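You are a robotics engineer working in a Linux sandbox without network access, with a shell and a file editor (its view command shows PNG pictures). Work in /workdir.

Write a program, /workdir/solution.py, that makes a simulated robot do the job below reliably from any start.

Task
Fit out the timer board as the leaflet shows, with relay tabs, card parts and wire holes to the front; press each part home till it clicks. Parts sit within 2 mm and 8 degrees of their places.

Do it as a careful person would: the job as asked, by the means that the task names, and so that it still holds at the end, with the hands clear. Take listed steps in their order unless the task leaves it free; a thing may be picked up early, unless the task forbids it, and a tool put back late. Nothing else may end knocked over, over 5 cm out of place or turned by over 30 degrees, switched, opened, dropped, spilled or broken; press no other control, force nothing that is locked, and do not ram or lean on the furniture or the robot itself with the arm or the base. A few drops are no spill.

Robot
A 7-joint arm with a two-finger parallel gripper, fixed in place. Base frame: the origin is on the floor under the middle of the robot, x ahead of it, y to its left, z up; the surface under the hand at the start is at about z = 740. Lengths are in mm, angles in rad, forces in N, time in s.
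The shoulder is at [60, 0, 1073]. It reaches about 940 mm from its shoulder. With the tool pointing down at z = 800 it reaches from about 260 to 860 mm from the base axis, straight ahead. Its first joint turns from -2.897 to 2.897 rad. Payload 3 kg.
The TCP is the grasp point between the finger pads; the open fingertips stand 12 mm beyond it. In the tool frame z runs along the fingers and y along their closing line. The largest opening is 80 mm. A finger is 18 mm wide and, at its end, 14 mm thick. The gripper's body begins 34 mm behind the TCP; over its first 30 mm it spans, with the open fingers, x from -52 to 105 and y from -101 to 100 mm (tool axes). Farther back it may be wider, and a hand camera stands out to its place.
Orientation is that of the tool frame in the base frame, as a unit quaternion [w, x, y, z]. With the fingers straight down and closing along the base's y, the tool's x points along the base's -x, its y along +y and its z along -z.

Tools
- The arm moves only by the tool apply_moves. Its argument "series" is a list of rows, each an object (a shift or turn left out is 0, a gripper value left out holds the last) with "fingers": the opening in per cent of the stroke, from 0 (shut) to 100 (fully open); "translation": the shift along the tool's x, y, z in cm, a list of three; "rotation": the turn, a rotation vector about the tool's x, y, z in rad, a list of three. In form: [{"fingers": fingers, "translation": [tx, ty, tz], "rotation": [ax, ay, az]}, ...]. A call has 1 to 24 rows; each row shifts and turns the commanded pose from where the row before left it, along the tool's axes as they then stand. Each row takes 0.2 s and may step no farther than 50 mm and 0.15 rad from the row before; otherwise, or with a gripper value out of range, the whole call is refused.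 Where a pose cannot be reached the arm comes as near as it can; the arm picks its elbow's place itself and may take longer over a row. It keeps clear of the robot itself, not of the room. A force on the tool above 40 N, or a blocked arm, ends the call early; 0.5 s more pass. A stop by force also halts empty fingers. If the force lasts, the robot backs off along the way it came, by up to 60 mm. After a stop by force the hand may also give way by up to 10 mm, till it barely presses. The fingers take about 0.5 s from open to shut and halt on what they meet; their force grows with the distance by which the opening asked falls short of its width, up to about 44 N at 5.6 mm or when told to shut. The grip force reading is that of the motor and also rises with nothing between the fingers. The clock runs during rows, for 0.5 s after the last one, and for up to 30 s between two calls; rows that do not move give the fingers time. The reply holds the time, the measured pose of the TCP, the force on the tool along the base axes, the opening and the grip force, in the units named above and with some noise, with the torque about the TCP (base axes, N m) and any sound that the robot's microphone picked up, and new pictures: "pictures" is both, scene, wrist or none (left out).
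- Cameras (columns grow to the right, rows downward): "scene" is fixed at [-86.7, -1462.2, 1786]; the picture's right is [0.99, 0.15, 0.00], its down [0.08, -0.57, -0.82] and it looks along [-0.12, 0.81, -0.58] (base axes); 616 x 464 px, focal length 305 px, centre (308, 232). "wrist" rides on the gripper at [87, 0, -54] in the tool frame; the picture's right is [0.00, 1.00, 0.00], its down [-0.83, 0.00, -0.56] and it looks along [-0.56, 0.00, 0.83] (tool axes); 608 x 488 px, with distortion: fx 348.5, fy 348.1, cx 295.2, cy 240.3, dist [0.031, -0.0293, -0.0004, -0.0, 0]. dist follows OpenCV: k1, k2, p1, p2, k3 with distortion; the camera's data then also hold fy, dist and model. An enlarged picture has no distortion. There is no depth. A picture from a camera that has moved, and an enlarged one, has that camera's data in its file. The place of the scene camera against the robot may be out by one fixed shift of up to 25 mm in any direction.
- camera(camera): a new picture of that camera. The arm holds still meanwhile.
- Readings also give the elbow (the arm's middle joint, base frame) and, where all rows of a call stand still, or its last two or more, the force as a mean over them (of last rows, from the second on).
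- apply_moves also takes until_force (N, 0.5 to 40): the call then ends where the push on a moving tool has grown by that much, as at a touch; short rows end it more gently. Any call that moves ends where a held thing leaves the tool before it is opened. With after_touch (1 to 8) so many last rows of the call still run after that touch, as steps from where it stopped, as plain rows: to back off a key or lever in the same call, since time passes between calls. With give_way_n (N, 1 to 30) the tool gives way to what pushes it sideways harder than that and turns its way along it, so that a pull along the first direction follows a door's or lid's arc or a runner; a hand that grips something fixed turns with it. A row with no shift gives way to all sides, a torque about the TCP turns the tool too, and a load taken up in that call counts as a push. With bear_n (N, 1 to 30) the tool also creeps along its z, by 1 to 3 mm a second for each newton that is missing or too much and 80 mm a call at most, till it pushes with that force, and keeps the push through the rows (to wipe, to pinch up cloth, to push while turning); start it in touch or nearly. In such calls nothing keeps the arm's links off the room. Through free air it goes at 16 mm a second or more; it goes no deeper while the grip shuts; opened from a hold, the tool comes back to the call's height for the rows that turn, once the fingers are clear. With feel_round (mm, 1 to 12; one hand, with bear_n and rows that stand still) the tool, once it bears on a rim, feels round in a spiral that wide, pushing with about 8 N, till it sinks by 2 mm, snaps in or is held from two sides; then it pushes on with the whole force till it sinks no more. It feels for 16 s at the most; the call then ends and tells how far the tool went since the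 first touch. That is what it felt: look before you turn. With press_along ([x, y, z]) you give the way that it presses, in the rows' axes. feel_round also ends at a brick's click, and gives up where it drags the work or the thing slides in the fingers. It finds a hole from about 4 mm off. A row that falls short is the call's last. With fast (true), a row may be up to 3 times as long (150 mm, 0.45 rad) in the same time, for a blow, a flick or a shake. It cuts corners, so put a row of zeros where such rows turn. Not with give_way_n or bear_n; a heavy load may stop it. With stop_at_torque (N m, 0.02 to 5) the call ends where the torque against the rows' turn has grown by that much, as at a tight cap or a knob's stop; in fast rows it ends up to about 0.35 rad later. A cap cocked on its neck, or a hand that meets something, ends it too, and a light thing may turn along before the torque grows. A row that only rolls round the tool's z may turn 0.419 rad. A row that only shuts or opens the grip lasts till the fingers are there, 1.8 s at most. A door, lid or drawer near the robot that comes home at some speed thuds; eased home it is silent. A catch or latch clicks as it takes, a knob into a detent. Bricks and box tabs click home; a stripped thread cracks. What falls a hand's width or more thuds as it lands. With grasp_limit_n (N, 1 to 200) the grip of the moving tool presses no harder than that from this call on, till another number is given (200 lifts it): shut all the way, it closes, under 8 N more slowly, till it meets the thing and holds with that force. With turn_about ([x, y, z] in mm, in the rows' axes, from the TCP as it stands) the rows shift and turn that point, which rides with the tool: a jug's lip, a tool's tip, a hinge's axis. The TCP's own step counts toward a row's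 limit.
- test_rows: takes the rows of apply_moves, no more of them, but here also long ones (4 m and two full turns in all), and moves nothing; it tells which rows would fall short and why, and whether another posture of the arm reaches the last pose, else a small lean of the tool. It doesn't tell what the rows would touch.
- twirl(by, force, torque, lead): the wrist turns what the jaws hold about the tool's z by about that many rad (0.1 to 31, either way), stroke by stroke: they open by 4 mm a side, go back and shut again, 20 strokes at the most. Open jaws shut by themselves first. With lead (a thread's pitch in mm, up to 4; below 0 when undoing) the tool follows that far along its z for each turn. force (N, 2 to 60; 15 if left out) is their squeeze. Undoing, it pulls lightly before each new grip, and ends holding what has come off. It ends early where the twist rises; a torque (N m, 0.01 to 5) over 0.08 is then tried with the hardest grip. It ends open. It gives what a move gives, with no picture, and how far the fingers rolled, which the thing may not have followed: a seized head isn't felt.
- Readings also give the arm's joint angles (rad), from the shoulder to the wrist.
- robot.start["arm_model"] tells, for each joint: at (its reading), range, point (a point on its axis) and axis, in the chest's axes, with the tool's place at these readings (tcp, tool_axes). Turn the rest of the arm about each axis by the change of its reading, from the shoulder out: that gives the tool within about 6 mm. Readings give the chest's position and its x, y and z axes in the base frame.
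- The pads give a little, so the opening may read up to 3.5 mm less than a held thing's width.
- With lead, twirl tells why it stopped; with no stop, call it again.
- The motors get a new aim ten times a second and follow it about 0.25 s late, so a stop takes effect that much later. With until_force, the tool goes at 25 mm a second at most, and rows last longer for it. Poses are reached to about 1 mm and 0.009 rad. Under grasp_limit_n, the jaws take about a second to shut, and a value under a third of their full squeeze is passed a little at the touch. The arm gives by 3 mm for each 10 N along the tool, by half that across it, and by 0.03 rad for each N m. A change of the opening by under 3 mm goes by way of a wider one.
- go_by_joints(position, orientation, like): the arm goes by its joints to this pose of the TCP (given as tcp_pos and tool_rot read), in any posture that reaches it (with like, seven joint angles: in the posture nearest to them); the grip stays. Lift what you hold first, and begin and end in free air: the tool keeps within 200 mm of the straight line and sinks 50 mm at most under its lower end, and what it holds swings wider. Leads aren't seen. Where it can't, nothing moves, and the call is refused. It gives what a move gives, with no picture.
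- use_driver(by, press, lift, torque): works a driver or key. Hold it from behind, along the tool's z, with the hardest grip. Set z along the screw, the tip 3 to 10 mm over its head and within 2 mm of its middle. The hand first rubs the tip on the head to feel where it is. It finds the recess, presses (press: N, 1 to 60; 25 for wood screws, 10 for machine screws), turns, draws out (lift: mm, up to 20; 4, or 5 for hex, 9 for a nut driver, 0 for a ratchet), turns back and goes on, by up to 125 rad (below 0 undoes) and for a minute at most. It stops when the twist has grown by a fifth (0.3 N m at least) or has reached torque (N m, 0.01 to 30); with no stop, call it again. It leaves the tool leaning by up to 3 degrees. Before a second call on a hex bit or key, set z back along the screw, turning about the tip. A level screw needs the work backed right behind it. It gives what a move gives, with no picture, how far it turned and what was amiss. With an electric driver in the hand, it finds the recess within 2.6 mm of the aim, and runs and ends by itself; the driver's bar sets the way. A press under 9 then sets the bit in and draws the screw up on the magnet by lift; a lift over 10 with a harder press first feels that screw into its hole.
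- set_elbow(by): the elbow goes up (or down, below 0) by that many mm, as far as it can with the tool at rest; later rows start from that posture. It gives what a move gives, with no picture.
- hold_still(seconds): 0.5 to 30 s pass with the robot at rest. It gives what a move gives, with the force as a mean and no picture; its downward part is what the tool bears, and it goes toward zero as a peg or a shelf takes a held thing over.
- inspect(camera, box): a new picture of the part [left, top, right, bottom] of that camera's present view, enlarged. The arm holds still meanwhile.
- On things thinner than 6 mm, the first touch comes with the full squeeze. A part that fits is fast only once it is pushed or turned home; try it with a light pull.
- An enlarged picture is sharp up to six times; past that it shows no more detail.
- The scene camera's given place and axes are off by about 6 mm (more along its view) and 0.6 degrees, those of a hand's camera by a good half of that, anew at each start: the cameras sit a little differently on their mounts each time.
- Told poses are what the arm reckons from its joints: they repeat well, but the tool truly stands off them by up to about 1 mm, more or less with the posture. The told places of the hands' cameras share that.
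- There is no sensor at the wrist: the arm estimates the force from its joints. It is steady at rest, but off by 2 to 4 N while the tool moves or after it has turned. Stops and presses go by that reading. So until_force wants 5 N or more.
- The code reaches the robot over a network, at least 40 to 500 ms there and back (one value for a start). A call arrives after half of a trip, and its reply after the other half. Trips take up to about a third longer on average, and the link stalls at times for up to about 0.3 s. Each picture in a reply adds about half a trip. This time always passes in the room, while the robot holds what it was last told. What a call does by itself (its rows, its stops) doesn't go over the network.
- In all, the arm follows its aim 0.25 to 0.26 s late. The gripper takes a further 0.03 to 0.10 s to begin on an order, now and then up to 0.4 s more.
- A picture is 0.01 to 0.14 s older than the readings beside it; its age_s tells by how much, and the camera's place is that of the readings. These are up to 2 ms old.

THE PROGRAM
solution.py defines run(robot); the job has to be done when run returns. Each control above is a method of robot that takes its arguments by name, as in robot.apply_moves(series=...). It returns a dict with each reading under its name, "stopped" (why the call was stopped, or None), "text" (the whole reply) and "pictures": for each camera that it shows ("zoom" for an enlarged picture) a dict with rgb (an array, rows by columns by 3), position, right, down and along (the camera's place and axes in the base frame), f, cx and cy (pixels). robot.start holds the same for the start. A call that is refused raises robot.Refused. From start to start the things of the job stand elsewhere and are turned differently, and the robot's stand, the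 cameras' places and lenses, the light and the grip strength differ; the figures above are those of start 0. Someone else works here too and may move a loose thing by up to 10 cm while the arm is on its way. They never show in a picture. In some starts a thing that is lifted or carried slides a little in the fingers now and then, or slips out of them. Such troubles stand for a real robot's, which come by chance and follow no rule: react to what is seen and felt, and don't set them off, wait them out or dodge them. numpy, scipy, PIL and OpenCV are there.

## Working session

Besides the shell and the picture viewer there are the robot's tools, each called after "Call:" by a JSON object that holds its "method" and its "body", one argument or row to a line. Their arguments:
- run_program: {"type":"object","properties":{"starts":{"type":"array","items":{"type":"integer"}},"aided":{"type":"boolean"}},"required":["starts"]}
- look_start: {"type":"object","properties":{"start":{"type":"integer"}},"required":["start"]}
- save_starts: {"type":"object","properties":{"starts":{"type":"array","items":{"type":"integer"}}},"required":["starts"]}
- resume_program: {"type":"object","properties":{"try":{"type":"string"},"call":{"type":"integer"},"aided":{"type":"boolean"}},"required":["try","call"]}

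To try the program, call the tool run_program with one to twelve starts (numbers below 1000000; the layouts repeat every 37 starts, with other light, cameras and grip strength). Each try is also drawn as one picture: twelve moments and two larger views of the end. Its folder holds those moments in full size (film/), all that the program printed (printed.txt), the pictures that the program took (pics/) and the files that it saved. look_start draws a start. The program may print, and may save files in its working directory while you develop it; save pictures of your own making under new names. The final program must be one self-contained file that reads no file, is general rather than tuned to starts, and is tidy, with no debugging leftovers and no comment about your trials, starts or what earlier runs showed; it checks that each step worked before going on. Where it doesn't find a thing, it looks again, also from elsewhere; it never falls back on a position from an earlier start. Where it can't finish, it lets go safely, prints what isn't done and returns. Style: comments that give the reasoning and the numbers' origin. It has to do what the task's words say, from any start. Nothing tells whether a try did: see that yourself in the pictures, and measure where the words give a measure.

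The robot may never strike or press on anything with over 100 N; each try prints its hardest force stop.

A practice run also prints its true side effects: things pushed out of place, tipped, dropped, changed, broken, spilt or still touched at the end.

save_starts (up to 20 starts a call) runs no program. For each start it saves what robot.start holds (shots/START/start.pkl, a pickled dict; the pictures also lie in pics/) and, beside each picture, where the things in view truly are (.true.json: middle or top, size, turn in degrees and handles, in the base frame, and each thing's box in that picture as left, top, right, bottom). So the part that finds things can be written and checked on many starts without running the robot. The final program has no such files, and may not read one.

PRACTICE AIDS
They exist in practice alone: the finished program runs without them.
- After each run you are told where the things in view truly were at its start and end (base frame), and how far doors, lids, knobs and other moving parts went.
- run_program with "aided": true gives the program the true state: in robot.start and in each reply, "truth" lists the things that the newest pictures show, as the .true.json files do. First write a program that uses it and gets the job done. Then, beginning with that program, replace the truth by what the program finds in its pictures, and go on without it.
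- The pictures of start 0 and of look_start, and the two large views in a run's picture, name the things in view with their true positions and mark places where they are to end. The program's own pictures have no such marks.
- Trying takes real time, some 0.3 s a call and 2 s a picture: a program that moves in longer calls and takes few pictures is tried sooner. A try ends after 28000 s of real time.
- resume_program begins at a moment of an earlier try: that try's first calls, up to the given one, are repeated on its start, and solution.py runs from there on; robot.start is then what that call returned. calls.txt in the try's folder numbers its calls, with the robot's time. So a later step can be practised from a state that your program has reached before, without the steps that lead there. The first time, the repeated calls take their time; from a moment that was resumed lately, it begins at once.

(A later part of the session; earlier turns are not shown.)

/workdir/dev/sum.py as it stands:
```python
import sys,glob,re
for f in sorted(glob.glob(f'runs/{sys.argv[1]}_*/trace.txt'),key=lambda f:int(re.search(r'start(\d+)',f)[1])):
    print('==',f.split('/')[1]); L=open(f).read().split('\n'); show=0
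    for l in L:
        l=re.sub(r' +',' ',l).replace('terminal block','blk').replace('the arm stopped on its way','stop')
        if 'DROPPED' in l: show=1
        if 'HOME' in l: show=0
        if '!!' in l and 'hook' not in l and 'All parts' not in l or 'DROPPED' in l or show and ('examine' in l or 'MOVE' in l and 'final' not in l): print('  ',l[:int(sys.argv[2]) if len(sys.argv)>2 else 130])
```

Call:
{"method": "run_program", "body": {
  "starts": [0,2,3,10,11,16,20,22,26,28]
}}

```text
start 0: the program ran to its end; ended at 1321 s after 699 calls; force stops 0; side effects: none; picture: runs/020_start0/film.png
truly, at the start (base frame, mm): finned heat sink middle [462.0, -125.0, 753.0], turned 29.0 degrees; orange push pin middle [561.0, 267.0, 751.0], turned -4.0 degrees; orange push pin middle [689.0, 44.0, 751.0], turned 135.0 degrees; red display card middle [600.0, 185.0, 770.0], turned -90.0 degrees; purple logic card middle [651.0, 185.0, 770.0], turned -90.0 degrees; cartridge fuse middle [657.0, -282.0, 756.0], turned -90.0 degrees; cartridge fuse middle [619.0, -282.0, 756.0], turned -90.0 degrees; blue relay middle [485.0, 142.0, 761.0], turned -124.0 degrees; yellow relay middle [440.0, -54.0, 761.0], turned -18.0 degrees; blue relay middle [487.0, 50.0, 761.0], turned -124.0 degrees; short terminal block middle [442.0, -219.0, 751.0], turned 95.0 degrees; medium terminal block middle [451.0, -266.0, 751.0], turned -112.0 degrees; long terminal block middle [658.0, -383.0, 751.0], turned 55.0 degrees; leaflet middle [830.0, -124.0, 873.0], turned -87.0 degrees
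truly, at the end (base frame, mm): finned heat sink middle [649.0, -120.0, 781.0], turned -90.0 degrees; orange push pin middle [649.0, -150.0, 773.0], turned 105.0 degrees; orange push pin middle [649.0, -90.0, 773.0], turned -148.0 degrees; red display card middle [659.0, 26.0, 785.0], turned -90.0 degrees; purple logic card middle [660.0, -42.0, 785.0], turned -90.0 degrees; cartridge fuse middle [557.0, -120.0, 769.0], turned 90.0 degrees; cartridge fuse middle [593.0, -120.0, 769.0], turned -90.0 degrees; blue relay middle [607.0, -38.0, 781.0], turned -89.0 degrees; yellow relay middle [607.0, 0.0, 781.0], turned -90.0 degrees; blue relay middle [607.0, 38.0, 781.0], turned -90.0 degrees; short terminal block middle [553.0, 40.0, 772.0], turned -91.0 degrees; medium terminal block middle [553.0, 4.0, 772.0], turned -90.0 degrees; long terminal block middle [553.0, -42.0, 772.0], turned -90.0 degrees; leaflet middle [830.0, -124.0, 873.0], turned -87.0 degrees; red trackball ball middle [529.0, -406.0, 764.0], turned 0.0 degrees
heat sink: the arm stopped on its way (dropped by the hook)
yellow relay: the arm stopped on its way (dropped by the hook)
short terminal block: the arm stopped on its way (dropped by the hook)
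short terminal block: no click, 4.8 mm short
short terminal block: no click, 4.2 mm short
short terminal block: it doesn't click home
short terminal block: no click, 4.1 mm short
short terminal block: no click, 5.2 mm short
short terminal block: it doesn't click home
medium terminal block: the arm stopped on its way (dropped by the hook)
All parts are fitted.

start 2: the program ran to its end; ended at 1193 s after 607 calls; force stops 0; side effects: none; picture: runs/020_start2/film.png
truly, at the start (base frame, mm): finned heat sink middle [490.0, 312.0, 753.0], turned -125.0 degrees; orange push pin middle [436.0, 722.0, 751.0], turned 61.0 degrees; orange push pin middle [264.0, 592.0, 756.0], turned -151.0 degrees; red display card middle [364.0, 626.0, 770.0], turned -45.0 degrees; purple logic card middle [400.0, 662.0, 770.0], turned -45.0 degrees; cartridge fuse middle [735.0, 336.0, 756.0], turned -45.0 degrees; cartridge fuse middle [708.0, 309.0, 756.0], turned -45.0 degrees; blue relay middle [326.0, 456.0, 761.0], turned -40.0 degrees; yellow relay middle [461.0, 367.0, 761.0], turned 3.0 degrees; blue relay middle [388.0, 387.0, 761.0], turned -37.0 degrees; short terminal block middle [622.0, 291.0, 756.0], turned -93.0 degrees; medium terminal block middle [596.0, 211.0, 751.0], turned -113.0 degrees; long terminal block middle [540.0, 279.0, 751.0], turned 117.0 degrees
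truly, at the end (base frame, mm): finned heat sink middle [614.0, 445.0, 781.0], turned 135.0 degrees; orange push pin middle [593.0, 466.0, 773.0], turned 21.0 degrees; orange push pin middle [636.0, 424.0, 773.0], turned 1.0 degrees; red display card middle [518.0, 555.0, 785.0], turned -45.0 degrees; purple logic card middle [567.0, 507.0, 785.0], turned -45.0 degrees; cartridge fuse middle [549.0, 380.0, 769.0], turned -45.0 degrees; cartridge fuse middle [575.0, 405.0, 769.0], turned 135.0 degrees; blue relay middle [473.0, 527.0, 781.0], turned -45.0 degrees; yellow relay middle [500.0, 500.0, 781.0], turned -45.0 degrees; blue relay middle [527.0, 473.0, 781.0], turned -45.0 degrees; short terminal block middle [433.0, 490.0, 772.0], turned -45.0 degrees; medium terminal block middle [459.0, 465.0, 772.0], turned -45.0 degrees; long terminal block middle [540.0, 315.0, 746.0], turned 74.0 degrees; leaflet middle [703.0, 633.0, 873.0], turned -45.0 degrees; small white dish middle [733.0, 167.0, 750.0], turned 59.0 degrees
heat sink: the arm stopped on its way (dropped by the hook)
heat sink: it isn't where it was
push pin: the arm stopped on its way (stopped in row 21: the held thing left the tool; the commanded pose is now the measured one)
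push pin: it met something as it was set down
yellow relay: the arm stopped on its way (dropped by the hook)
blue relay: the arm stopped on its way (stopped in row 11: the held thing left the tool; the commanded pose is now the measured one)
long terminal block: the arm stopped on its way (dropped by the hook)
GAVE UP the long terminal block couldn't be found, taken or pressed home
All parts are fitted.

start 3: the program ran to its end; ended at 1205 s after 591 calls; force stops 0; side effects: none; picture: runs/020_start3/film.png
truly, at the start (base frame, mm): finned heat sink middle [472.0, 264.0, 753.0], turned -158.0 degrees; red display card middle [329.0, 591.0, 770.0], turned -45.0 degrees; purple logic card middle [365.0, 627.0, 770.0], turned -45.0 degrees; cartridge fuse middle [699.0, 301.0, 756.0], turned -45.0 degrees; cartridge fuse middle [672.0, 274.0, 756.0], turned -45.0 degrees; blue relay middle [315.0, 397.0, 761.0], turned -74.0 degrees; yellow relay middle [442.0, 359.0, 761.0], turned 35.0 degrees; blue relay middle [358.0, 497.0, 761.0], turned -61.0 degrees; short terminal block middle [627.0, 113.0, 751.0], turned -7.0 degrees; medium terminal block middle [668.0, 387.0, 751.0], turned 148.0 degrees; long terminal block middle [530.0, 160.0, 751.0], turned -77.0 degrees; red trackball ball middle [710.0, 125.0, 764.0], turned 46.0 degrees; small white dish middle [710.0, 125.0, 750.0], turned 46.0 degrees
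truly, at the end (base frame, mm): finned heat sink middle [579.0, 410.0, 781.0], turned -45.0 degrees; orange push pin middle [558.0, 431.0, 773.0], turned 18.0 degrees; orange push pin middle [600.0, 388.0, 773.0], turned -27.0 degrees; red display card middle [483.0, 519.0, 785.0], turned -45.0 degrees; purple logic card middle [531.0, 472.0, 785.0], turned -45.0 degrees; cartridge fuse middle [514.0, 345.0, 769.0], turned -45.0 degrees; cartridge fuse middle [539.0, 370.0, 769.0], turned 135.0 degrees; blue relay middle [491.0, 438.0, 781.0], turned -45.0 degrees; yellow relay middle [465.0, 465.0, 781.0], turned -45.0 degrees; blue relay middle [438.0, 491.0, 781.0], turned -45.0 degrees; short terminal block middle [398.0, 455.0, 772.0], turned -45.0 degrees; medium terminal block middle [424.0, 429.0, 772.0], turned -45.0 degrees; long terminal block middle [456.0, 397.0, 772.0], turned -45.0 degrees; leaflet middle [671.0, 591.0, 873.0], turned -45.0 degrees
heat sink: the arm stopped on its way (dropped by the hook)
blue relay: the arm stopped on its way (dropped by the hook)
short terminal block: the arm stopped on its way (dropped by the hook)
long terminal block: the arm stopped on its way (dropped by the hook)
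All parts are fitted.

start 10: the program ran to its end; ended at 2026 s after 992 calls; force stops 1, the hardest at 40 N; side effects: none; picture: runs/020_start10/film.png
truly, at the start (base frame, mm): finned heat sink middle [470.0, 235.0, 753.0], turned -62.0 degrees; orange push pin middle [380.0, 490.0, 751.0], turned -82.0 degrees; red display card middle [329.0, 520.0, 770.0], turned -45.0 degrees; purple logic card middle [365.0, 556.0, 770.0], turned -45.0 degrees; cartridge fuse middle [699.0, 230.0, 756.0], turned -45.0 degrees; cartridge fuse middle [672.0, 203.0, 756.0], turned -45.0 degrees; blue relay middle [284.0, 372.0, 761.0], turned 138.0 degrees; yellow relay middle [412.0, 310.0, 761.0], turned 117.0 degrees; blue relay middle [354.0, 369.0, 761.0], turned 75.0 degrees; short terminal block middle [531.0, 474.0, 751.0], turned -155.0 degrees; medium terminal block middle [579.0, 210.0, 751.0], turned 90.0 degrees; long terminal block middle [497.0, 161.0, 751.0], turned -105.0 degrees; leaflet middle [679.0, 515.0, 873.0], turned -43.0 degrees
truly, at the end (base frame, mm): finned heat sink middle [370.0, 299.0, 753.0], turned -45.0 degrees; orange push pin middle [600.0, 317.0, 771.0], turned -28.0 degrees; orange push pin middle [558.0, 360.0, 771.0], turned 14.0 degrees; red display card middle [483.0, 449.0, 785.0], turned -45.0 degrees; purple logic card middle [532.0, 401.0, 785.0], turned -45.0 degrees; cartridge fuse middle [699.0, 230.0, 756.0], turned -45.0 degrees; cartridge fuse middle [514.0, 274.0, 769.0], turned 135.0 degrees; blue relay middle [491.0, 367.0, 781.0], turned -45.0 degrees; yellow relay middle [281.0, 614.0, 760.0], turned -49.0 degrees; blue relay middle [438.0, 421.0, 781.0], turned -45.0 degrees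; short terminal block middle [398.0, 384.0, 772.0], turned -45.0 degrees; medium terminal block middle [424.0, 358.0, 772.0], turned -45.0 degrees; long terminal block middle [456.0, 326.0, 772.0], turned -46.0 degrees; leaflet middle [679.0, 515.0, 873.0], turned -43.0 degrees; red trackball ball middle [710.0, 77.0, 764.0], turned 69.0 degrees; small white dish middle [710.0, 77.0, 750.0], turned 69.0 degrees
heat sink: the arm stopped on its way (dropped by the hook)
heat sink: the arm stopped on its way (dropped by the hook)
GAVE UP the heat sink couldn't be found, taken or pressed home
fuse: no click, 12.6 mm short
fuse: no click, 12.8 mm short
fuse: it doesn't click home
fuse: no click, 13.0 mm short
fuse: no click, 13.6 mm short
fuse: it doesn't click home
fuse: no click, 13.2 mm short
fuse: no click, 13.4 mm short
fuse: it doesn't click home
fuse: no click, 13.2 mm short
fuse: no click, 13.2 mm short
fuse: it doesn't click home
fuse: no click, 13.9 mm short
fuse: no click, 13.3 mm short
fuse: it doesn't click home
fuse: no click, 9.0 mm short
fuse: as it is held now, the hand would be in the way
fuse: no click, 9.4 mm short
fuse: no click, 7.5 mm short
fuse: it doesn't click home
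GAVE UP the fuse couldn't be found, taken or pressed home
yellow relay: the arm stopped on its way (dropped by the hook)
GAVE UP the yellow relay couldn't be found, taken or pressed home
All parts are fitted.

start 11: the program ran to its end; ended at 2325 s after 857 calls; force stops 1, the hardest at 41 N; side effects: none; picture: runs/020_start11/film.png
truly, at the start (base frame, mm): finned heat sink middle [516.0, 382.0, 753.0], turned -11.0 degrees; red display card middle [364.0, 697.0, 770.0], turned -45.0 degrees; purple logic card middle [400.0, 733.0, 770.0], turned -45.0 degrees; blue relay middle [297.0, 547.0, 761.0], turned -76.0 degrees; yellow relay middle [453.0, 461.0, 761.0], turned 43.0 degrees; blue relay middle [416.0, 498.0, 761.0], turned -47.0 degrees; medium terminal block middle [559.0, 297.0, 751.0], turned -45.0 degrees; long terminal block middle [600.0, 268.0, 751.0], turned -70.0 degrees
truly, at the end (base frame, mm): finned heat sink middle [562.0, 517.0, 783.0], turned 158.0 degrees; orange push pin middle [379.0, 526.0, 751.0], turned -32.0 degrees; orange push pin middle [593.0, 537.0, 772.0], turned 32.0 degrees; red display card middle [518.0, 625.0, 785.0], turned -45.0 degrees; purple logic card middle [567.0, 578.0, 785.0], turned -45.0 degrees; cartridge fuse middle [549.0, 451.0, 769.0], turned 135.0 degrees; cartridge fuse middle [575.0, 476.0, 769.0], turned 135.0 degrees; blue relay middle [265.0, 682.0, 757.0], turned 32.0 degrees; yellow relay middle [500.0, 571.0, 781.0], turned -45.0 degrees; blue relay middle [473.0, 597.0, 781.0], turned -45.0 degrees; short terminal block middle [433.0, 561.0, 772.0], turned -45.0 degrees; medium terminal block middle [459.0, 535.0, 772.0], turned -45.0 degrees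; long terminal block middle [491.0, 503.0, 772.0], turned -45.0 degrees; leaflet middle [709.0, 670.0, 873.0], turned -46.0 degrees; red trackball ball middle [760.0, 268.0, 764.0], turned 30.0 degrees
heat sink: the arm stopped on its way (dropped by the hook)
GAVE UP the heat sink couldn't be found, taken or pressed home
push pin: it isn't where it was
GAVE UP the push pin couldn't be found, taken or pressed home
fuse: no click, 16.6 mm short
blue relay: the arm stopped on its way (dropped by the hook)
blue relay: no click, 8.2 mm short
blue relay: no click, 9.6 mm short
blue relay: it doesn't click home
blue relay: the arm stopped on its way (stopped in row 13: the held thing left the tool; the commanded pose is now the measured one)
blue relay: no click, 9.0 mm short
blue relay: no click, 10.4 mm short
blue relay: it doesn't click home
blue relay: no click, 8.7 mm short
blue relay: no click, 9.0 mm short
blue relay: it doesn't click home
blue relay: the arm stopped on its way (stopped in row 24: the held thing left the tool; the commanded pose is now the measured one)
GAVE UP the blue relay couldn't be found, taken or pressed home
long terminal block: the arm stopped on its way (dropped by the hook)
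All parts are fitted.

start 16: the program ran to its end; ended at 1928 s after 775 calls; force stops 0; side effects: none; picture: runs/020_start16/film.png
truly, at the start (base frame, mm): finned heat sink middle [698.0, 340.0, 753.0], turned 113.0 degrees; red display card middle [258.0, 591.0, 770.0], turned -45.0 degrees; purple logic card middle [294.0, 627.0, 770.0], turned -45.0 degrees; cartridge fuse middle [629.0, 301.0, 756.0], turned -45.0 degrees; cartridge fuse middle [602.0, 274.0, 756.0], turned -45.0 degrees; blue relay middle [225.0, 472.0, 761.0], turned -25.0 degrees; yellow relay middle [392.0, 328.0, 761.0], turned 18.0 degrees; blue relay middle [294.0, 373.0, 761.0], turned -24.0 degrees; short terminal block middle [591.0, 365.0, 751.0], turned -142.0 degrees; medium terminal block middle [443.0, 226.0, 751.0], turned 86.0 degrees; long terminal block middle [542.0, 298.0, 754.0], turned -27.0 degrees; red trackball ball middle [628.0, 135.0, 764.0], turned 44.0 degrees; small white dish middle [628.0, 135.0, 750.0], turned 44.0 degrees; teal t-shirt middle [786.0, -38.0, 784.0], its own corners (two of the hem, then the upper outer ends) [[725.0, -110.0, 743.0], [780.0, -18.0, 742.0], [818.0, -183.0, 752.0], [695.0, -44.0, 741.0]], the middle of its top edge [886.0, 17.0, 744.0], 12% lying open
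truly, at the end (base frame, mm): finned heat sink middle [509.0, 409.0, 781.0], turned 135.0 degrees; orange push pin middle [197.0, 670.0, 751.0], turned 89.0 degrees; orange push pin middle [487.0, 431.0, 773.0], turned -107.0 degrees; red display card middle [412.0, 520.0, 785.0], turned -45.0 degrees; purple logic card middle [461.0, 472.0, 785.0], turned -45.0 degrees; cartridge fuse middle [443.0, 345.0, 769.0], turned -45.0 degrees; cartridge fuse middle [469.0, 370.0, 769.0], turned 135.0 degrees; blue relay middle [421.0, 438.0, 781.0], turned -45.0 degrees; yellow relay middle [394.0, 465.0, 781.0], turned -45.0 degrees; blue relay middle [367.0, 491.0, 781.0], turned -45.0 degrees; short terminal block middle [327.0, 455.0, 772.0], turned -45.0 degrees; medium terminal block middle [353.0, 429.0, 772.0], turned -45.0 degrees; long terminal block middle [385.0, 397.0, 772.0], turned -45.0 degrees; leaflet middle [577.0, 617.0, 873.0], turned -43.0 degrees; small white dish middle [628.0, 135.0, 750.0], turned 44.0 degrees
heat sink: the arm stopped on its way (dropped by the hook)
push pin: it isn't where it was
GAVE UP the push pin couldn't be found, taken or pressed home
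yellow relay: the arm stopped on its way (dropped by the hook)
short terminal block: it isn't where it was
medium terminal block: the arm stopped on its way (dropped by the hook)
medium terminal block: the arm stopped on its way (dropped by the hook)
All parts are fitted.

start 20: the program ran to its end; ended at 3299 s after 1306 calls; force stops 0; side effects: none; picture: runs/020_start20/film.png
truly, at the start (base frame, mm): finned heat sink middle [532.0, 268.0, 753.0], turned 155.0 degrees; red display card middle [400.0, 591.0, 770.0], turned -45.0 degrees; purple logic card middle [436.0, 627.0, 770.0], turned -45.0 degrees; cartridge fuse middle [770.0, 301.0, 756.0], turned -45.0 degrees; cartridge fuse middle [743.0, 274.0, 756.0], turned -45.0 degrees; blue relay middle [317.0, 450.0, 761.0], turned -135.0 degrees; yellow relay middle [473.0, 331.0, 761.0], turned 11.0 degrees; blue relay middle [450.0, 415.0, 761.0], turned -50.0 degrees; short terminal block middle [662.0, 135.0, 751.0], turned 136.0 degrees; medium terminal block middle [841.0, 339.0, 751.0], turned -131.0 degrees; long terminal block middle [602.0, 220.0, 751.0], turned -21.0 degrees
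truly, at the end (base frame, mm): finned heat sink middle [525.0, 309.0, 758.0], turned 136.0 degrees; orange push pin middle [629.0, 431.0, 771.0], turned -151.0 degrees; orange push pin middle [671.0, 388.0, 771.0], turned -163.0 degrees; red display card middle [554.0, 520.0, 785.0], turned -45.0 degrees; purple logic card middle [602.0, 472.0, 785.0], turned -45.0 degrees; cartridge fuse middle [610.0, 370.0, 769.0], turned 135.0 degrees; cartridge fuse middle [543.0, 272.0, 759.0], turned 171.0 degrees; blue relay middle [562.0, 438.0, 781.0], turned -45.0 degrees; yellow relay middle [535.0, 465.0, 781.0], turned -45.0 degrees; blue relay middle [509.0, 491.0, 781.0], turned -45.0 degrees; short terminal block middle [469.0, 455.0, 772.0], turned -45.0 degrees; medium terminal block middle [494.0, 429.0, 772.0], turned -45.0 degrees; long terminal block middle [561.0, 310.0, 751.0], turned -33.0 degrees; leaflet middle [721.0, 602.0, 873.0], turned -47.0 degrees; small white dish middle [766.0, 141.0, 750.0], turned 53.0 degrees
heat sink: it isn't where it was
heat sink: the arm stopped on its way (dropped by the hook)
GAVE UP the heat sink couldn't be found, taken or pressed home
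fuse: no click, 13.6 mm short
fuse: no click, 14.0 mm short
fuse: it doesn't click home
GAVE UP the fuse couldn't be found, taken or pressed home
yellow relay: the arm stopped on its way (dropped by the hook)
long terminal block: the arm stopped on its way (dropped by the hook)
long terminal block: it isn't where it was
long terminal block: the hand met something on its way down
long terminal block: it isn't where it was
long terminal block: it isn't where it was
long terminal block: the hand met something on its way down
long terminal block: it isn't where it was
GAVE UP the long terminal block couldn't be found, taken or pressed home
All parts are fitted.

start 22: the program ran to its end; ended at 1840 s after 841 calls; force stops 3, the hardest at 46 N; side effects: none; picture: runs/020_start22/film.png
truly, at the start (base frame, mm): finned heat sink middle [553.0, 298.0, 753.0], turned 131.0 degrees; orange push pin middle [434.0, 729.0, 751.0], turned -137.0 degrees; orange push pin middle [330.0, 477.0, 751.0], turned -151.0 degrees; red display card middle [400.0, 591.0, 770.0], turned -45.0 degrees; purple logic card middle [436.0, 627.0, 770.0], turned -45.0 degrees; cartridge fuse middle [770.0, 301.0, 756.0], turned -45.0 degrees; cartridge fuse middle [743.0, 274.0, 756.0], turned -45.0 degrees; blue relay middle [395.0, 442.0, 761.0], turned 139.0 degrees; yellow relay middle [503.0, 269.0, 761.0], turned 20.0 degrees; blue relay middle [430.0, 499.0, 761.0], turned -65.0 degrees; short terminal block middle [602.0, 201.0, 751.0], turned -177.0 degrees; long terminal block middle [659.0, 329.0, 757.0], turned 20.0 degrees
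truly, at the end (base frame, mm): finned heat sink middle [543.0, 285.0, 753.0], turned 69.0 degrees; red display card middle [553.0, 519.0, 785.0], turned -45.0 degrees; purple logic card middle [602.0, 472.0, 785.0], turned -45.0 degrees; blue relay middle [562.0, 438.0, 781.0], turned -45.0 degrees; yellow relay middle [535.0, 465.0, 781.0], turned -45.0 degrees; blue relay middle [509.0, 492.0, 781.0], turned -45.0 degrees; long terminal block middle [220.0, 573.0, 752.0], turned -45.0 degrees
heat sink: the arm stopped on its way (dropped by the hook)
GAVE UP the heat sink couldn't be found, taken or pressed home
push pin: the arm stopped on its way (stopped in row 24: the held thing left the tool; the commanded pose is now the measured one)
fuse: no click, 11.6 mm short
fuse: no click, 13.9 mm short
fuse: it doesn't click home
fuse: no click, 9.3 mm short
fuse: no click, 10.1 mm short
fuse: it doesn't click home
fuse: it isn't where it was
blue relay: the arm stopped on its way (dropped by the hook)
yellow relay: it isn't where it was
long terminal block: the arm stopped on its way (dropped by the hook)
long terminal block: the arm stopped on its way (dropped by the hook)
long terminal block: the arm stopped on its way (out of reach)
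GAVE UP the arm stopped on its way (out of reach)
The hand couldn't be withdrawn: the arm stopped on its way (out of reach).
All parts are fitted.

start 26: the program ran to its end; ended at 857 s after 458 calls; force stops 0; side effects: none; picture: runs/020_start26/film.png
truly, at the start (base frame, mm): finned heat sink middle [563.0, 505.0, 753.0], turned 135.0 degrees; red display card middle [294.0, 626.0, 770.0], turned -45.0 degrees; purple logic card middle [330.0, 662.0, 770.0], turned -45.0 degrees; cartridge fuse middle [664.0, 336.0, 756.0], turned -45.0 degrees; cartridge fuse middle [637.0, 309.0, 756.0], turned -45.0 degrees; blue relay middle [239.0, 481.0, 761.0], turned 81.0 degrees; yellow relay middle [405.0, 291.0, 761.0], turned -105.0 degrees; blue relay middle [303.0, 456.0, 761.0], turned -103.0 degrees; short terminal block middle [352.0, 383.0, 751.0], turned 63.0 degrees; medium terminal block middle [395.0, 355.0, 751.0], turned 79.0 degrees; long terminal block middle [519.0, 210.0, 751.0], turned -126.0 degrees; red trackball ball middle [650.0, 148.0, 764.0], turned 43.0 degrees; small white dish middle [650.0, 148.0, 750.0], turned 43.0 degrees
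truly, at the end (base frame, mm): finned heat sink middle [544.0, 445.0, 781.0], turned 135.0 degrees; orange push pin middle [565.0, 424.0, 773.0], turned -26.0 degrees; orange push pin middle [523.0, 466.0, 773.0], turned 32.0 degrees; red display card middle [447.0, 555.0, 785.0], turned -45.0 degrees; purple logic card middle [496.0, 507.0, 785.0], turned -45.0 degrees; cartridge fuse middle [478.0, 380.0, 769.0], turned 135.0 degrees; cartridge fuse middle [504.0, 405.0, 769.0], turned -45.0 degrees; blue relay middle [402.0, 527.0, 781.0], turned -45.0 degrees; yellow relay middle [429.0, 500.0, 781.0], turned -45.0 degrees; blue relay middle [456.0, 473.0, 781.0], turned -45.0 degrees; short terminal block middle [363.0, 490.0, 772.0], turned -45.0 degrees; medium terminal block middle [388.0, 465.0, 772.0], turned -45.0 degrees; long terminal block middle [421.0, 432.0, 772.0], turned -45.0 degrees; leaflet middle [633.0, 633.0, 873.0], turned -45.0 degrees
blue relay: the arm stopped on its way (dropped by the hook)
short terminal block: the arm stopped on its way (dropped by the hook)
medium terminal block: the arm stopped on its way (dropped by the hook)
All parts are fitted.

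start 28: the program ran to its end; ended at 1246 s after 573 calls; force stops 0; side effects: none; picture: runs/020_start28/film.png
truly, at the start (base frame, mm): finned heat sink middle [550.0, 178.0, 753.0], turned -10.0 degrees; orange push pin middle [271.0, 503.0, 751.0], turned 138.0 degrees; orange push pin middle [658.0, 407.0, 751.0], turned -153.0 degrees; red display card middle [400.0, 520.0, 770.0], turned -45.0 degrees; purple logic card middle [436.0, 556.0, 770.0], turned -45.0 degrees; cartridge fuse middle [770.0, 230.0, 756.0], turned -45.0 degrees; cartridge fuse middle [743.0, 203.0, 756.0], turned -45.0 degrees; blue relay middle [297.0, 411.0, 761.0], turned -72.0 degrees; yellow relay middle [459.0, 226.0, 761.0], turned 29.0 degrees; blue relay middle [358.0, 382.0, 761.0], turned -75.0 degrees; short terminal block middle [469.0, 293.0, 751.0], turned -56.0 degrees; medium terminal block middle [719.0, 290.0, 751.0], turned 86.0 degrees; long terminal block middle [409.0, 279.0, 751.0], turned 106.0 degrees
truly, at the end (base frame, mm): finned heat sink middle [532.0, 153.0, 753.0], turned -73.0 degrees; orange push pin middle [671.0, 317.0, 771.0], turned -44.0 degrees; orange push pin middle [629.0, 360.0, 771.0], turned 121.0 degrees; red display card middle [553.0, 449.0, 785.0], turned -45.0 degrees; purple logic card middle [602.0, 401.0, 785.0], turned -45.0 degrees; cartridge fuse middle [585.0, 273.0, 769.0], turned -45.0 degrees; cartridge fuse middle [611.0, 299.0, 769.0], turned 135.0 degrees; blue relay middle [562.0, 367.0, 781.0], turned -45.0 degrees; yellow relay middle [535.0, 394.0, 781.0], turned -45.0 degrees; blue relay middle [508.0, 421.0, 781.0], turned -45.0 degrees; short terminal block middle [469.0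, 384.0, 772.0], turned -45.0 degrees; medium terminal block middle [494.0, 359.0, 772.0], turned -45.0 degrees; long terminal block middle [527.0, 326.0, 772.0], turned -45.0 degrees; leaflet middle [736.0, 509.0, 873.0], turned -47.0 degrees; red trackball ball middle [755.0, 59.0, 764.0], turned 48.0 degrees; small white dish middle [755.0, 59.0, 750.0], turned 48.0 degrees
heat sink: the arm stopped on its way (dropped by the hook)
GAVE UP the heat sink couldn't be found, taken or pressed home
yellow relay: the arm stopped on its way (dropped by the hook)
medium terminal block: the arm stopped on its way (dropped by the hook)
All parts are fitted.
```

```bash
cd /workdir; ./py dev/sum.py 020 120 | grep -v "no click\|click home" | awk '/^==/{n=0} {n++; if(n<26) print}' | cut -c1-125 | head -230
```

```text
== 020_start0
   [104] DROPPED heat sink [ 71. -33.2 75.4]
   [112] examine heat sink [0.0] NOTHING at [-121.8 -115.1 15. ]
   [116] examine heat sink [0.13] NOTHING at [ 222.7 -139.5 15. ]
   [120] examine heat sink [0.89] heat sink [ 72.4 -49.5 30.5] yaw 150 tilt 1
   [299] DROPPED yellow relay [-40.1 -30.2 89.4]
   [307] examine orange [] NOTHING at [74.2 47. 22. ]
   [311] examine yellow [0.64] yellow relay [-26.2 -34.3 35.3] yaw -84 tilt 90
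   [311] MOVE yellow relay own 2.1 ROUGH to [ 2.9 -109.5 14.2] yaw -174 tilt 90 w 44 [-9.8 -2.3 20.7] pick h 90 lean 0 put 
   [332] examine yellow [0.62] yellow relay [ 9.7 -109.1 11. ] yaw 110 tilt 90
   [332] MOVE yellow relay own 0.0 to [-324.4 -55. 10.8] yaw 117 tilt 90 w 28 [-6. 0. 29.] pick h -92 lean 0 put h -180 lea
   [356] examine yellow [0.74] yellow relay [-324.5 -54.7 11.4] yaw -2 tilt 91
   [356] MOVE yellow relay own 0.4 to [-335. -55. 0.] yaw -90 tilt 0 w 28 [-7. 0. 35.5] pick h -180 lean 51 put h -90 lean 
   [381] examine yellow [0.59, 0.73] yellow relay [-335.4 -54.6 0.6] yaw -90 tilt 0
   [438] DROPPED short blk [-30.9 -79.4 78.2]
   [447] examine orange [] NOTHING at [74. 46.7 22. ]
   [456] examine lime [0.48, 0.49, 0.59] short blk [ -11. -130.5 7.6] yaw 67 tilt 89
   [467] examine lime [0.0] NOTHING at [-47.9 39.2 22. ]
   [467] MOVE short blk own 0.2 to [-361.7 -145. 7.6] yaw -0 tilt 90 w 13 [-8.1 0. 16. ] pick h -88 lean 6 put h -180 lean 
   [492] examine lime [0.66] short blk [-361.4 -145.1 7.8] yaw 52 tilt 90
   [541] examine lime [0.62, 0.48, 0.47] short blk [-337.3 -141.7 7.8] yaw -176 tilt 90
   [554] examine orange [0.0] NOTHING at [-412.1 141.6 22. ]
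   [559] examine orange [] NOTHING at [67.9 43.3 22. ]
   [607] examine lime [0.66] short blk [-334.8 -142.1 7.8] yaw -179 tilt 90
   [640] DROPPED medium blk [ 144.9 -128.7 76.6]
== 020_start2
   [83] DROPPED heat sink [ 74.4 -95.8 74.6]
   [91] examine heat sink [0.91] heat sink [ 75.5 -107.9 11.1] yaw 119 tilt 15
   [97] examine heat sink [0.88] heat sink [ 95.2 -161.3 0.3] yaw 116 tilt 0
   [97] !! heat sink: it isn't where it was
   [135] !! push pin: stop (stopped in row 21: the held thing left the tool; the commanded pose is now the measured one)
   [183] !! push pin: it met something as it was set down
   [363] DROPPED yellow relay [ -2.6 -87.1 90.1]
   [371] examine yellow [0.82] yellow relay [ 5.7 -99.6 -0.1] yaw 40 tilt 1
   [404] !! blue relay: stop (stopped in row 11: the held thing left the tool; the commanded pose is now the measured one)
   [526] DROPPED long blk [ 91.3 -105.4 78.7]
   [534] examine lime [0.69] long blk [ 99.1 -107.8 6.4] yaw 118 tilt 90
   [543] examine lime [0.14, 0.0] NOTHING at [-48. 39.5 22. ]
   [547] examine lime [] NOTHING at [-25.6 -24.8 22. ]
   [554] examine lime [0.7] long blk [ 99. -107.8 6.8] yaw 118 tilt 90
   [563] examine lime [0.09, 0.0] NOTHING at [-47.4 37.8 22. ]
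   [568] examine lime [] NOTHING at [-26.1 -25.2 22. ]
   [575] examine lime [0.69] long blk [ 99.1 -108.2 6.1] yaw 119 tilt 90
   [586] examine lime [0.0, 0.0] NOTHING at [-68.1 -21.7 22. ]
   [590] examine lime [0.63] long blk [ 99.1 -107.8 6.6] yaw 119 tilt 92
   [598] examine orange [] NOTHING at [-27.2 62.8 22. ]
   [606] examine lime [0.53, 0.66] long blk [ 99.1 -107.8 6.5] yaw 119 tilt 89
   [606] NO MOVE
   [606] !! GAVE UP the long blk couldn't be found, taken or pressed home
== 020_start3
   [91] DROPPED heat sink [ 93.5 -118.7 74.6]
   [99] examine heat sink [0.88] heat sink [ 95.4 -129.8 0.1] yaw 65 tilt 0
   [259] DROPPED blue relay [-100.3 -11.2 88.8]
   [267] examine blue [0.81] blue relay [-111.9 -21.5 20.3] yaw -7 tilt 1
   [341] DROPPED short blk [-32.4 -65.2 77.4]
   [354] examine lime [0.54, 0.49, 0.46] short blk [-14.6 -69.6 20.7] yaw 6 tilt 1
   [362] examine lime [0.0, 0.0, 0.0] NOTHING at [-46.5 -18.2 22. ]
   [371] examine lime [0.04, 0.0, 0.0] NOTHING at [-50.1 40.8 22. ]
   [380] examine lime [0.0, 0.0, 0.03] NOTHING at [-91.2 38.9 22. ]
   [390] examine lime [0.0, 0.0, 0.08] NOTHING at [-29.3 43.1 22. ]
   [465] DROPPED long blk [ 25.9 -71.4 76.7]
   [473] examine lime [0.75] long blk [ 15.2 -122.2 22.6] yaw 24 tilt 179
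   [482] examine lime [0.0, 0.0] NOTHING at [-67.1 -18.1 22. ]
   [493] examine lime [0.0, 0.07, 0.12] NOTHING at [-84.4 36.9 22. ]
   [501] examine lime [0.0, 0.07, 0.0] NOTHING at [-48.1 40.2 22. ]
   [511] examine lime [0.0, 0.0, 0.06] NOTHING at [-45.7 -17.9 22. ]
   [520] examine lime [0.0, 0.0, 0.0] NOTHING at [-34.5 6. 22. ]
   [520] MOVE long blk own 0.1 to [-350. -145. 23.] yaw -90 tilt 180 w 30.48 [0. 0. 7.5] pick h -66 lean 1 put h -180 lean 
   [543] examine lime [0.69] long blk [-349.4 -145. 23.6] yaw -90 tilt 178
   [543] MOVE long blk own 1.1 to [-323.3 -130. 15.2] yaw -0 tilt 90 w 13 [6.8 0. 5.5] pick h 89 lean 41 put h 0 lean 50 cp
   [570] examine lime [0.65] long blk [-323.4 -129.9 16.5] yaw 109 tilt 91
== 020_start10
   [78] DROPPED short blk [-334.2 -45.1 106.3]
   [86] examine lime [0.7] short blk [-318. -36.3 -0.1] yaw -6 tilt 1
   [97] DROPPED heat sink [68.5 -3.7 76.2]
   [105] examine heat sink [0.09] NOTHING at [-241.3 21.8 15. ]
   [109] examine heat sink [0.11] NOTHING at [361.5 -8.4 15. ]
   [113] examine heat sink [0.13] NOTHING at [152.1 -30.1 15. ]
   [120] examine heat sink [0.0] NOTHING at [-214.2 21.9 15. ]
   [124] examine heat sink [0.09] NOTHING at [ 146.9 -123.9 15. ]
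   [130] examine heat sink [0.09] NOTHING at [-55.2 -95.2 15. ]
   [134] examine heat sink [0.12] NOTHING at [-183.7 -139. 15. ]
   [141] examine heat sink [0.0] NOTHING at [-41.8 -97.4 15. ]
   [145] examine heat sink [0.03] NOTHING at [-241.6 22.3 15. ]
   [149] examine heat sink [0.12] NOTHING at [152.8 -30.1 15. ]
   [153] examine heat sink [0.11] NOTHING at [360.5 -8.3 15. ]
   [160] examine lime [] NOTHING at [-42.2 56. 22. ]
   [164] examine heat sink [0.15] NOTHING at [-55.1 -97.8 15. ]
   [170] examine heat sink [0.05] NOTHING at [ 149.5 -130. 15. ]
   [174] examine heat sink [0.11] NOTHING at [318.6 -20.3 15. ]
   [178] examine heat sink [0.12] NOTHING at [-183.4 -140.8 15. ]
   [188] examine lime [] NOTHING at [-15.3 28.7 22. ]
   [193] examine heat sink [0.14] NOTHING at [144.6 1.6 15. ]
   [197] examine heat sink [0.0] NOTHING at [-213. 21.9 15. ]
   [201] examine heat sink [0.11] NOTHING at [-245.7 23.2 15. ]
   [205] examine heat sink [0.12] NOTHING at [-187.8 -134.9 15. ]
== 020_start11
   [78] DROPPED heat sink [76.1 -0.7 74.1]
   [86] examine heat sink [0.11] NOTHING at [-197.2 -152.6 15. ]
   [90] examine heat sink [0.0] NOTHING at [ -82.9 -111.8 15. ]
   [92] examine heat sink [] NOTHING at [258. 170.8 15. ]
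   [96] examine heat sink [0.0] NOTHING at [-159.7 -139.7 15. ]
   [103] examine heat sink [0.11] NOTHING at [-196.6 -153.4 15. ]
   [107] examine heat sink [0.12] NOTHING at [ -82.5 -110.2 15. ]
   [109] examine heat sink [] NOTHING at [258. 171.7 15. ]
   [113] examine heat sink [0.08] NOTHING at [-161.7 -137.6 15. ]
   [120] examine heat sink [0.18] NOTHING at [-231.3 21.6 15. ]
   [124] examine heat sink [0.2] NOTHING at [ 248.3 -127.9 15. ]
   [128] examine heat sink [0.1] NOTHING at [ -93.9 -160.3 15. ]
   [130] examine heat sink [] NOTHING at [258. 160.4 15. ]
   [142] examine lime [0.0] NOTHING at [-43.2 59.4 22. ]
   [146] examine heat sink [0.07] NOTHING at [-162.2 -137.2 15. ]
   [151] examine heat sink [0.08] NOTHING at [-196.1 -152. 15. ]
   [159] examine heat sink [0.06] NOTHING at [-166.8 -132.1 15. ]
   [164] examine heat sink [0.11] NOTHING at [-201.4 -150.8 15. ]
   [168] examine heat sink [0.14] NOTHING at [-244.3 -47.2 15. ]
   [172] examine heat sink [0.09] NOTHING at [-102.1 -159.8 15. ]
   [172] NO MOVE
   [172] !! GAVE UP the heat sink couldn't be found, taken or pressed home
   [179] examine orange [] NOTHING at [-106.6 -176.7 12. ]
   [179] !! push pin: it isn't where it was
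== 020_start16
   [90] DROPPED heat sink [102.7 57.4 105.4]
   [98] examine lime [0.63] short blk [217.9 111. 6.5] yaw 133 tilt 91
   [102] examine heat sink [0.91] heat sink [147.2 94.3 3.6] yaw -179 tilt 11
   [127] !! push pin: it isn't where it was
   [237] !! GAVE UP the push pin couldn't be found, taken or pressed home
   [352] DROPPED yellow relay [-39.6 -11.1 89.3]
   [365] examine yellow [0.6, 0.56, 0.59] yellow relay [-30.4 -19.7 31.1] yaw 12 tilt 66
   [375] examine lime [0.0, 0.0, 0.05] NOTHING at [-47.8 -38.4 22. ]
   [383] examine lime [0.08, 0.04, 0.0] NOTHING at [-86. 37.1 22. ]
   [393] examine lime [0.04, 0.07, 0.07] NOTHING at [-49.2 42.4 22. ]
   [402] examine lime [0.0, 0.08] NOTHING at [ -6.1 -38.9 22. ]
   [402] MOVE yellow relay own 0.0 to [-345. -55. 0.] yaw 90 tilt 0 w 21.5 [ 0. 4.6 32.9] pick h 102 lean 16 put h -180 lea
   [426] examine yellow [0.9] yellow relay [-345.3 -54.7 0.1] yaw 90 tilt 0
   [477] !! short blk: it isn't where it was
   [576] DROPPED medium blk [ 65.8 -99.9 78.3]
   [589] examine lime [0.0, 0.0] NOTHING at [-70.4 -18.9 22. ]
   [593] examine lime [0.65] medium blk [ 66.3 -103.1 6.4] yaw 82 tilt 89
   [602] examine lime [0.0, 0.0, 0.0] NOTHING at [-38.6 -7.3 22. ]
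   [611] examine lime [0.0, 0.0, 0.0] NOTHING at [-82.7 36.3 22. ]
   [622] examine lime [0.0, 0.05, 0.0] NOTHING at [-49.3 41. 22. ]
   [622] MOVE medium blk own 1.8 ROUGH to [ 81.6 -131.7 6.4] yaw 82 tilt 89 w 25 [-0.5 -8.1 12. ] pick h -105 lean 0 put h 
   [648] examine lime [0.65] medium blk [ 81. -132.9 7.4] yaw 75 tilt 91
   [648] MOVE medium blk own 0.1 to [ 63.3 -130. 6.5] yaw -90 tilt 90 w 22.86 [-0. -8. 15.5] pick h 165 lean 1 put h 0 lean
   [668] examine lime [0.76] medium blk [ 63.1 -130. 6.8] yaw -90 tilt 90
== 020_start20
   [107] !! heat sink: it isn't where it was
   [121] DROPPED heat sink [ 80.5 -14.6 74.6]
   [129] examine heat sink [0.0] NOTHING at [357.4 -23.8 15. ]
   [134] examine heat sink [0.12] NOTHING at [ 161.6 -109.8 15. ]
   [140] examine heat sink [0.14] NOTHING at [-242.2 22. 15. ]
   [144] examine heat sink [0.07] NOTHING at [273. 125.5 15. ]
   [151] examine heat sink [0.0] NOTHING at [-246.2 22.4 15. ]
   [155] examine heat sink [0.0] NOTHING at [-215.4 21.2 15. ]
   [159] examine heat sink [0.0] NOTHING at [-100.8 -97.4 15. ]
   [163] examine heat sink [0.08] NOTHING at [ 156.6 -112.7 15. ]
   [170] examine heat sink [0.12] NOTHING at [354.5 -23.1 15. ]
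   [175] examine heat sink [0.11] NOTHING at [ 160.6 -110. 15. ]
   [182] examine heat sink [0.08] NOTHING at [-240.8 21.5 15. ]
   [186] examine heat sink [0.07] NOTHING at [272.6 126.4 15. ]
   [193] examine lime [] NOTHING at [-42.5 57. 22. ]
   [197] examine heat sink [0.04] NOTHING at [ -10.3 -153.7 15. ]
   [202] examine heat sink [0.13] NOTHING at [-99.7 -97.6 15. ]
   [206] examine heat sink [0.0] NOTHING at [-217.8 -164.2 15. ]
   [210] examine heat sink [0.09] NOTHING at [ 155.1 -114.4 15. ]
   [218] examine lime [] NOTHING at [-10.7 28.8 22. ]
   [225] examine heat sink [0.05] NOTHING at [-204.8 -142.8 15. ]
   [229] examine heat sink [0.12] NOTHING at [-244. -48.2 15. ]
   [231] examine heat sink [] NOTHING at [-249.2 230.1 15. ]
   [236] examine heat sink [0.01] NOTHING at [-247.2 198.3 15. ]
== 020_start22
   [80] DROPPED heat sink [ 75.5 -32.3 74.9]
   [88] examine heat sink [0.0] NOTHING at [-210.4 19.3 15. ]
   [92] examine heat sink [0.0] NOTHING at [-246. 21.8 15. ]
   [96] examine heat sink [0.11] NOTHING at [-156.9 -112.5 15. ]
   [100] examine heat sink [0.14] NOTHING at [-144.3 -20.3 15. ]
   [107] examine heat sink [0.0] NOTHING at [-210.2 19.5 15. ]
   [111] examine heat sink [0.15] NOTHING at [-247.1 22. 15. ]
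   [115] examine heat sink [0.14] NOTHING at [-144.1 -20.1 15. ]
   [119] examine heat sink [0.0] NOTHING at [-157.1 -111. 15. ]
   [126] examine heat sink [0.14] NOTHING at [156.5 5.5 15. ]
   [130] examine heat sink [0.13] NOTHING at [344.8 -51.2 15. ]
   [134] examine heat sink [0.12] NOTHING at [-240.8 21.7 15. ]
   [138] examine heat sink [0.0] NOTHING at [-110.2 -96. 15. ]
   [152] examine lime [0.0, 0.01, 0.0] NOTHING at [-42. 53.1 22. ]
   [156] examine heat sink [0.13] NOTHING at [-192.9 -123.8 15. ]
   [160] examine heat sink [0.0] NOTHING at [308. -61.6 15. ]
   [164] examine heat sink [0.1] NOTHING at [-155.9 -114.1 15. ]
   [168] examine heat sink [0.16] NOTHING at [-113. -102.1 15. ]
   [176] examine heat sink [0.14] NOTHING at [-145.6 -17.4 15. ]
   [180] examine heat sink [0.13] NOTHING at [-248.1 -48. 15. ]
   [184] examine heat sink [0.08] NOTHING at [-197.7 -119.8 15. ]
   [188] examine heat sink [0.12] NOTHING at [-116.5 -98.8 15. ]
   [188] NO MOVE
   [188] !! GAVE UP the heat sink couldn't be found, taken or pressed home
== 020_start26
   [243] DROPPED blue relay [-101.4 -79.9 89.4]
   [251] examine blue [0.65] blue relay [ -52.9 -171.2 10.8] yaw 88 tilt 90
   [349] DROPPED short blk [-81.7 -64.4 78.2]
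   [362] examine lime [0.61, 0.6, 0.68] short blk [-77.9 -69.2 20. ] yaw 21 tilt 0
   [399] DROPPED medium blk [-39.9 -65.3 77.7]
   [407] examine lime [0.65] medium blk [-36.7 -69.4 20.1] yaw 27 tilt 1
   [416] examine lime [0.08, 0.0] NOTHING at [-47.7 38.3 22. ]
== 020_start28
   [82] DROPPED heat sink [ 94.4 -68.6 75.5]
   [91] examine heat sink [0.06] NOTHING at [ 151.2 -167.4 15. ]
   [95] examine heat sink [0.06] NOTHING at [ 86.1 -151.4 15. ]
   [103] examine heat sink [0.12] NOTHING at [-188. -124.9 15. ]
   [108] examine heat sink [0.07] NOTHING at [-251.9 -148.2 15. ]
   [117] examine heat sink [0.05] NOTHING at [ 151.5 -168.3 15. ]
   [121] examine heat sink [0.06] NOTHING at [ 85.3 -151.5 15. ]
   [129] examine heat sink [0.09] NOTHING at [-187.7 -124.4 15. ]
   [134] examine heat sink [0.1] NOTHING at [ -45. -155.2 15. ]
   [141] examine heat sink [0.07] NOTHING at [ 154.3 -166.2 15. ]
   [146] examine heat sink [0.07] NOTHING at [ 91.6 -147. 15. ]
   [151] examine heat sink [0.1] NOTHING at [360.4 -40.6 15. ]
   [156] examine heat sink [0.13] NOTHING at [-241. 21.8 15. ]
   [168] examine lime [0.03] NOTHING at [-42.7 58.9 22. ]
   [174] examine heat sink [0.08] NOTHING at [ 82.9 -157.2 15. ]
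   [178] examine heat sink [0.09] NOTHING at [ 138.6 -164.8 15. ]
   [182] examine heat sink [0.0] NOTHING at [ -12. -166.9 15. ]
   [187] examine heat sink [0.03] NOTHING at [-188.4 -129.7 15. ]
   [194] examine heat sink [0.06] NOTHING at [ 86.5 -148. 15. ]
   [201] examine heat sink [0.08] NOTHING at [ 146.2 -162.4 15. ]
   [206] examine heat sink [0.03] NOTHING at [-256.1 -150.5 15. ]
   [210] examine heat sink [0.09] NOTHING at [-193.5 -127.9 15. ]
   [210] NO MOVE
   [210] !! GAVE UP the heat sink couldn't be found, taken or pressed home
```

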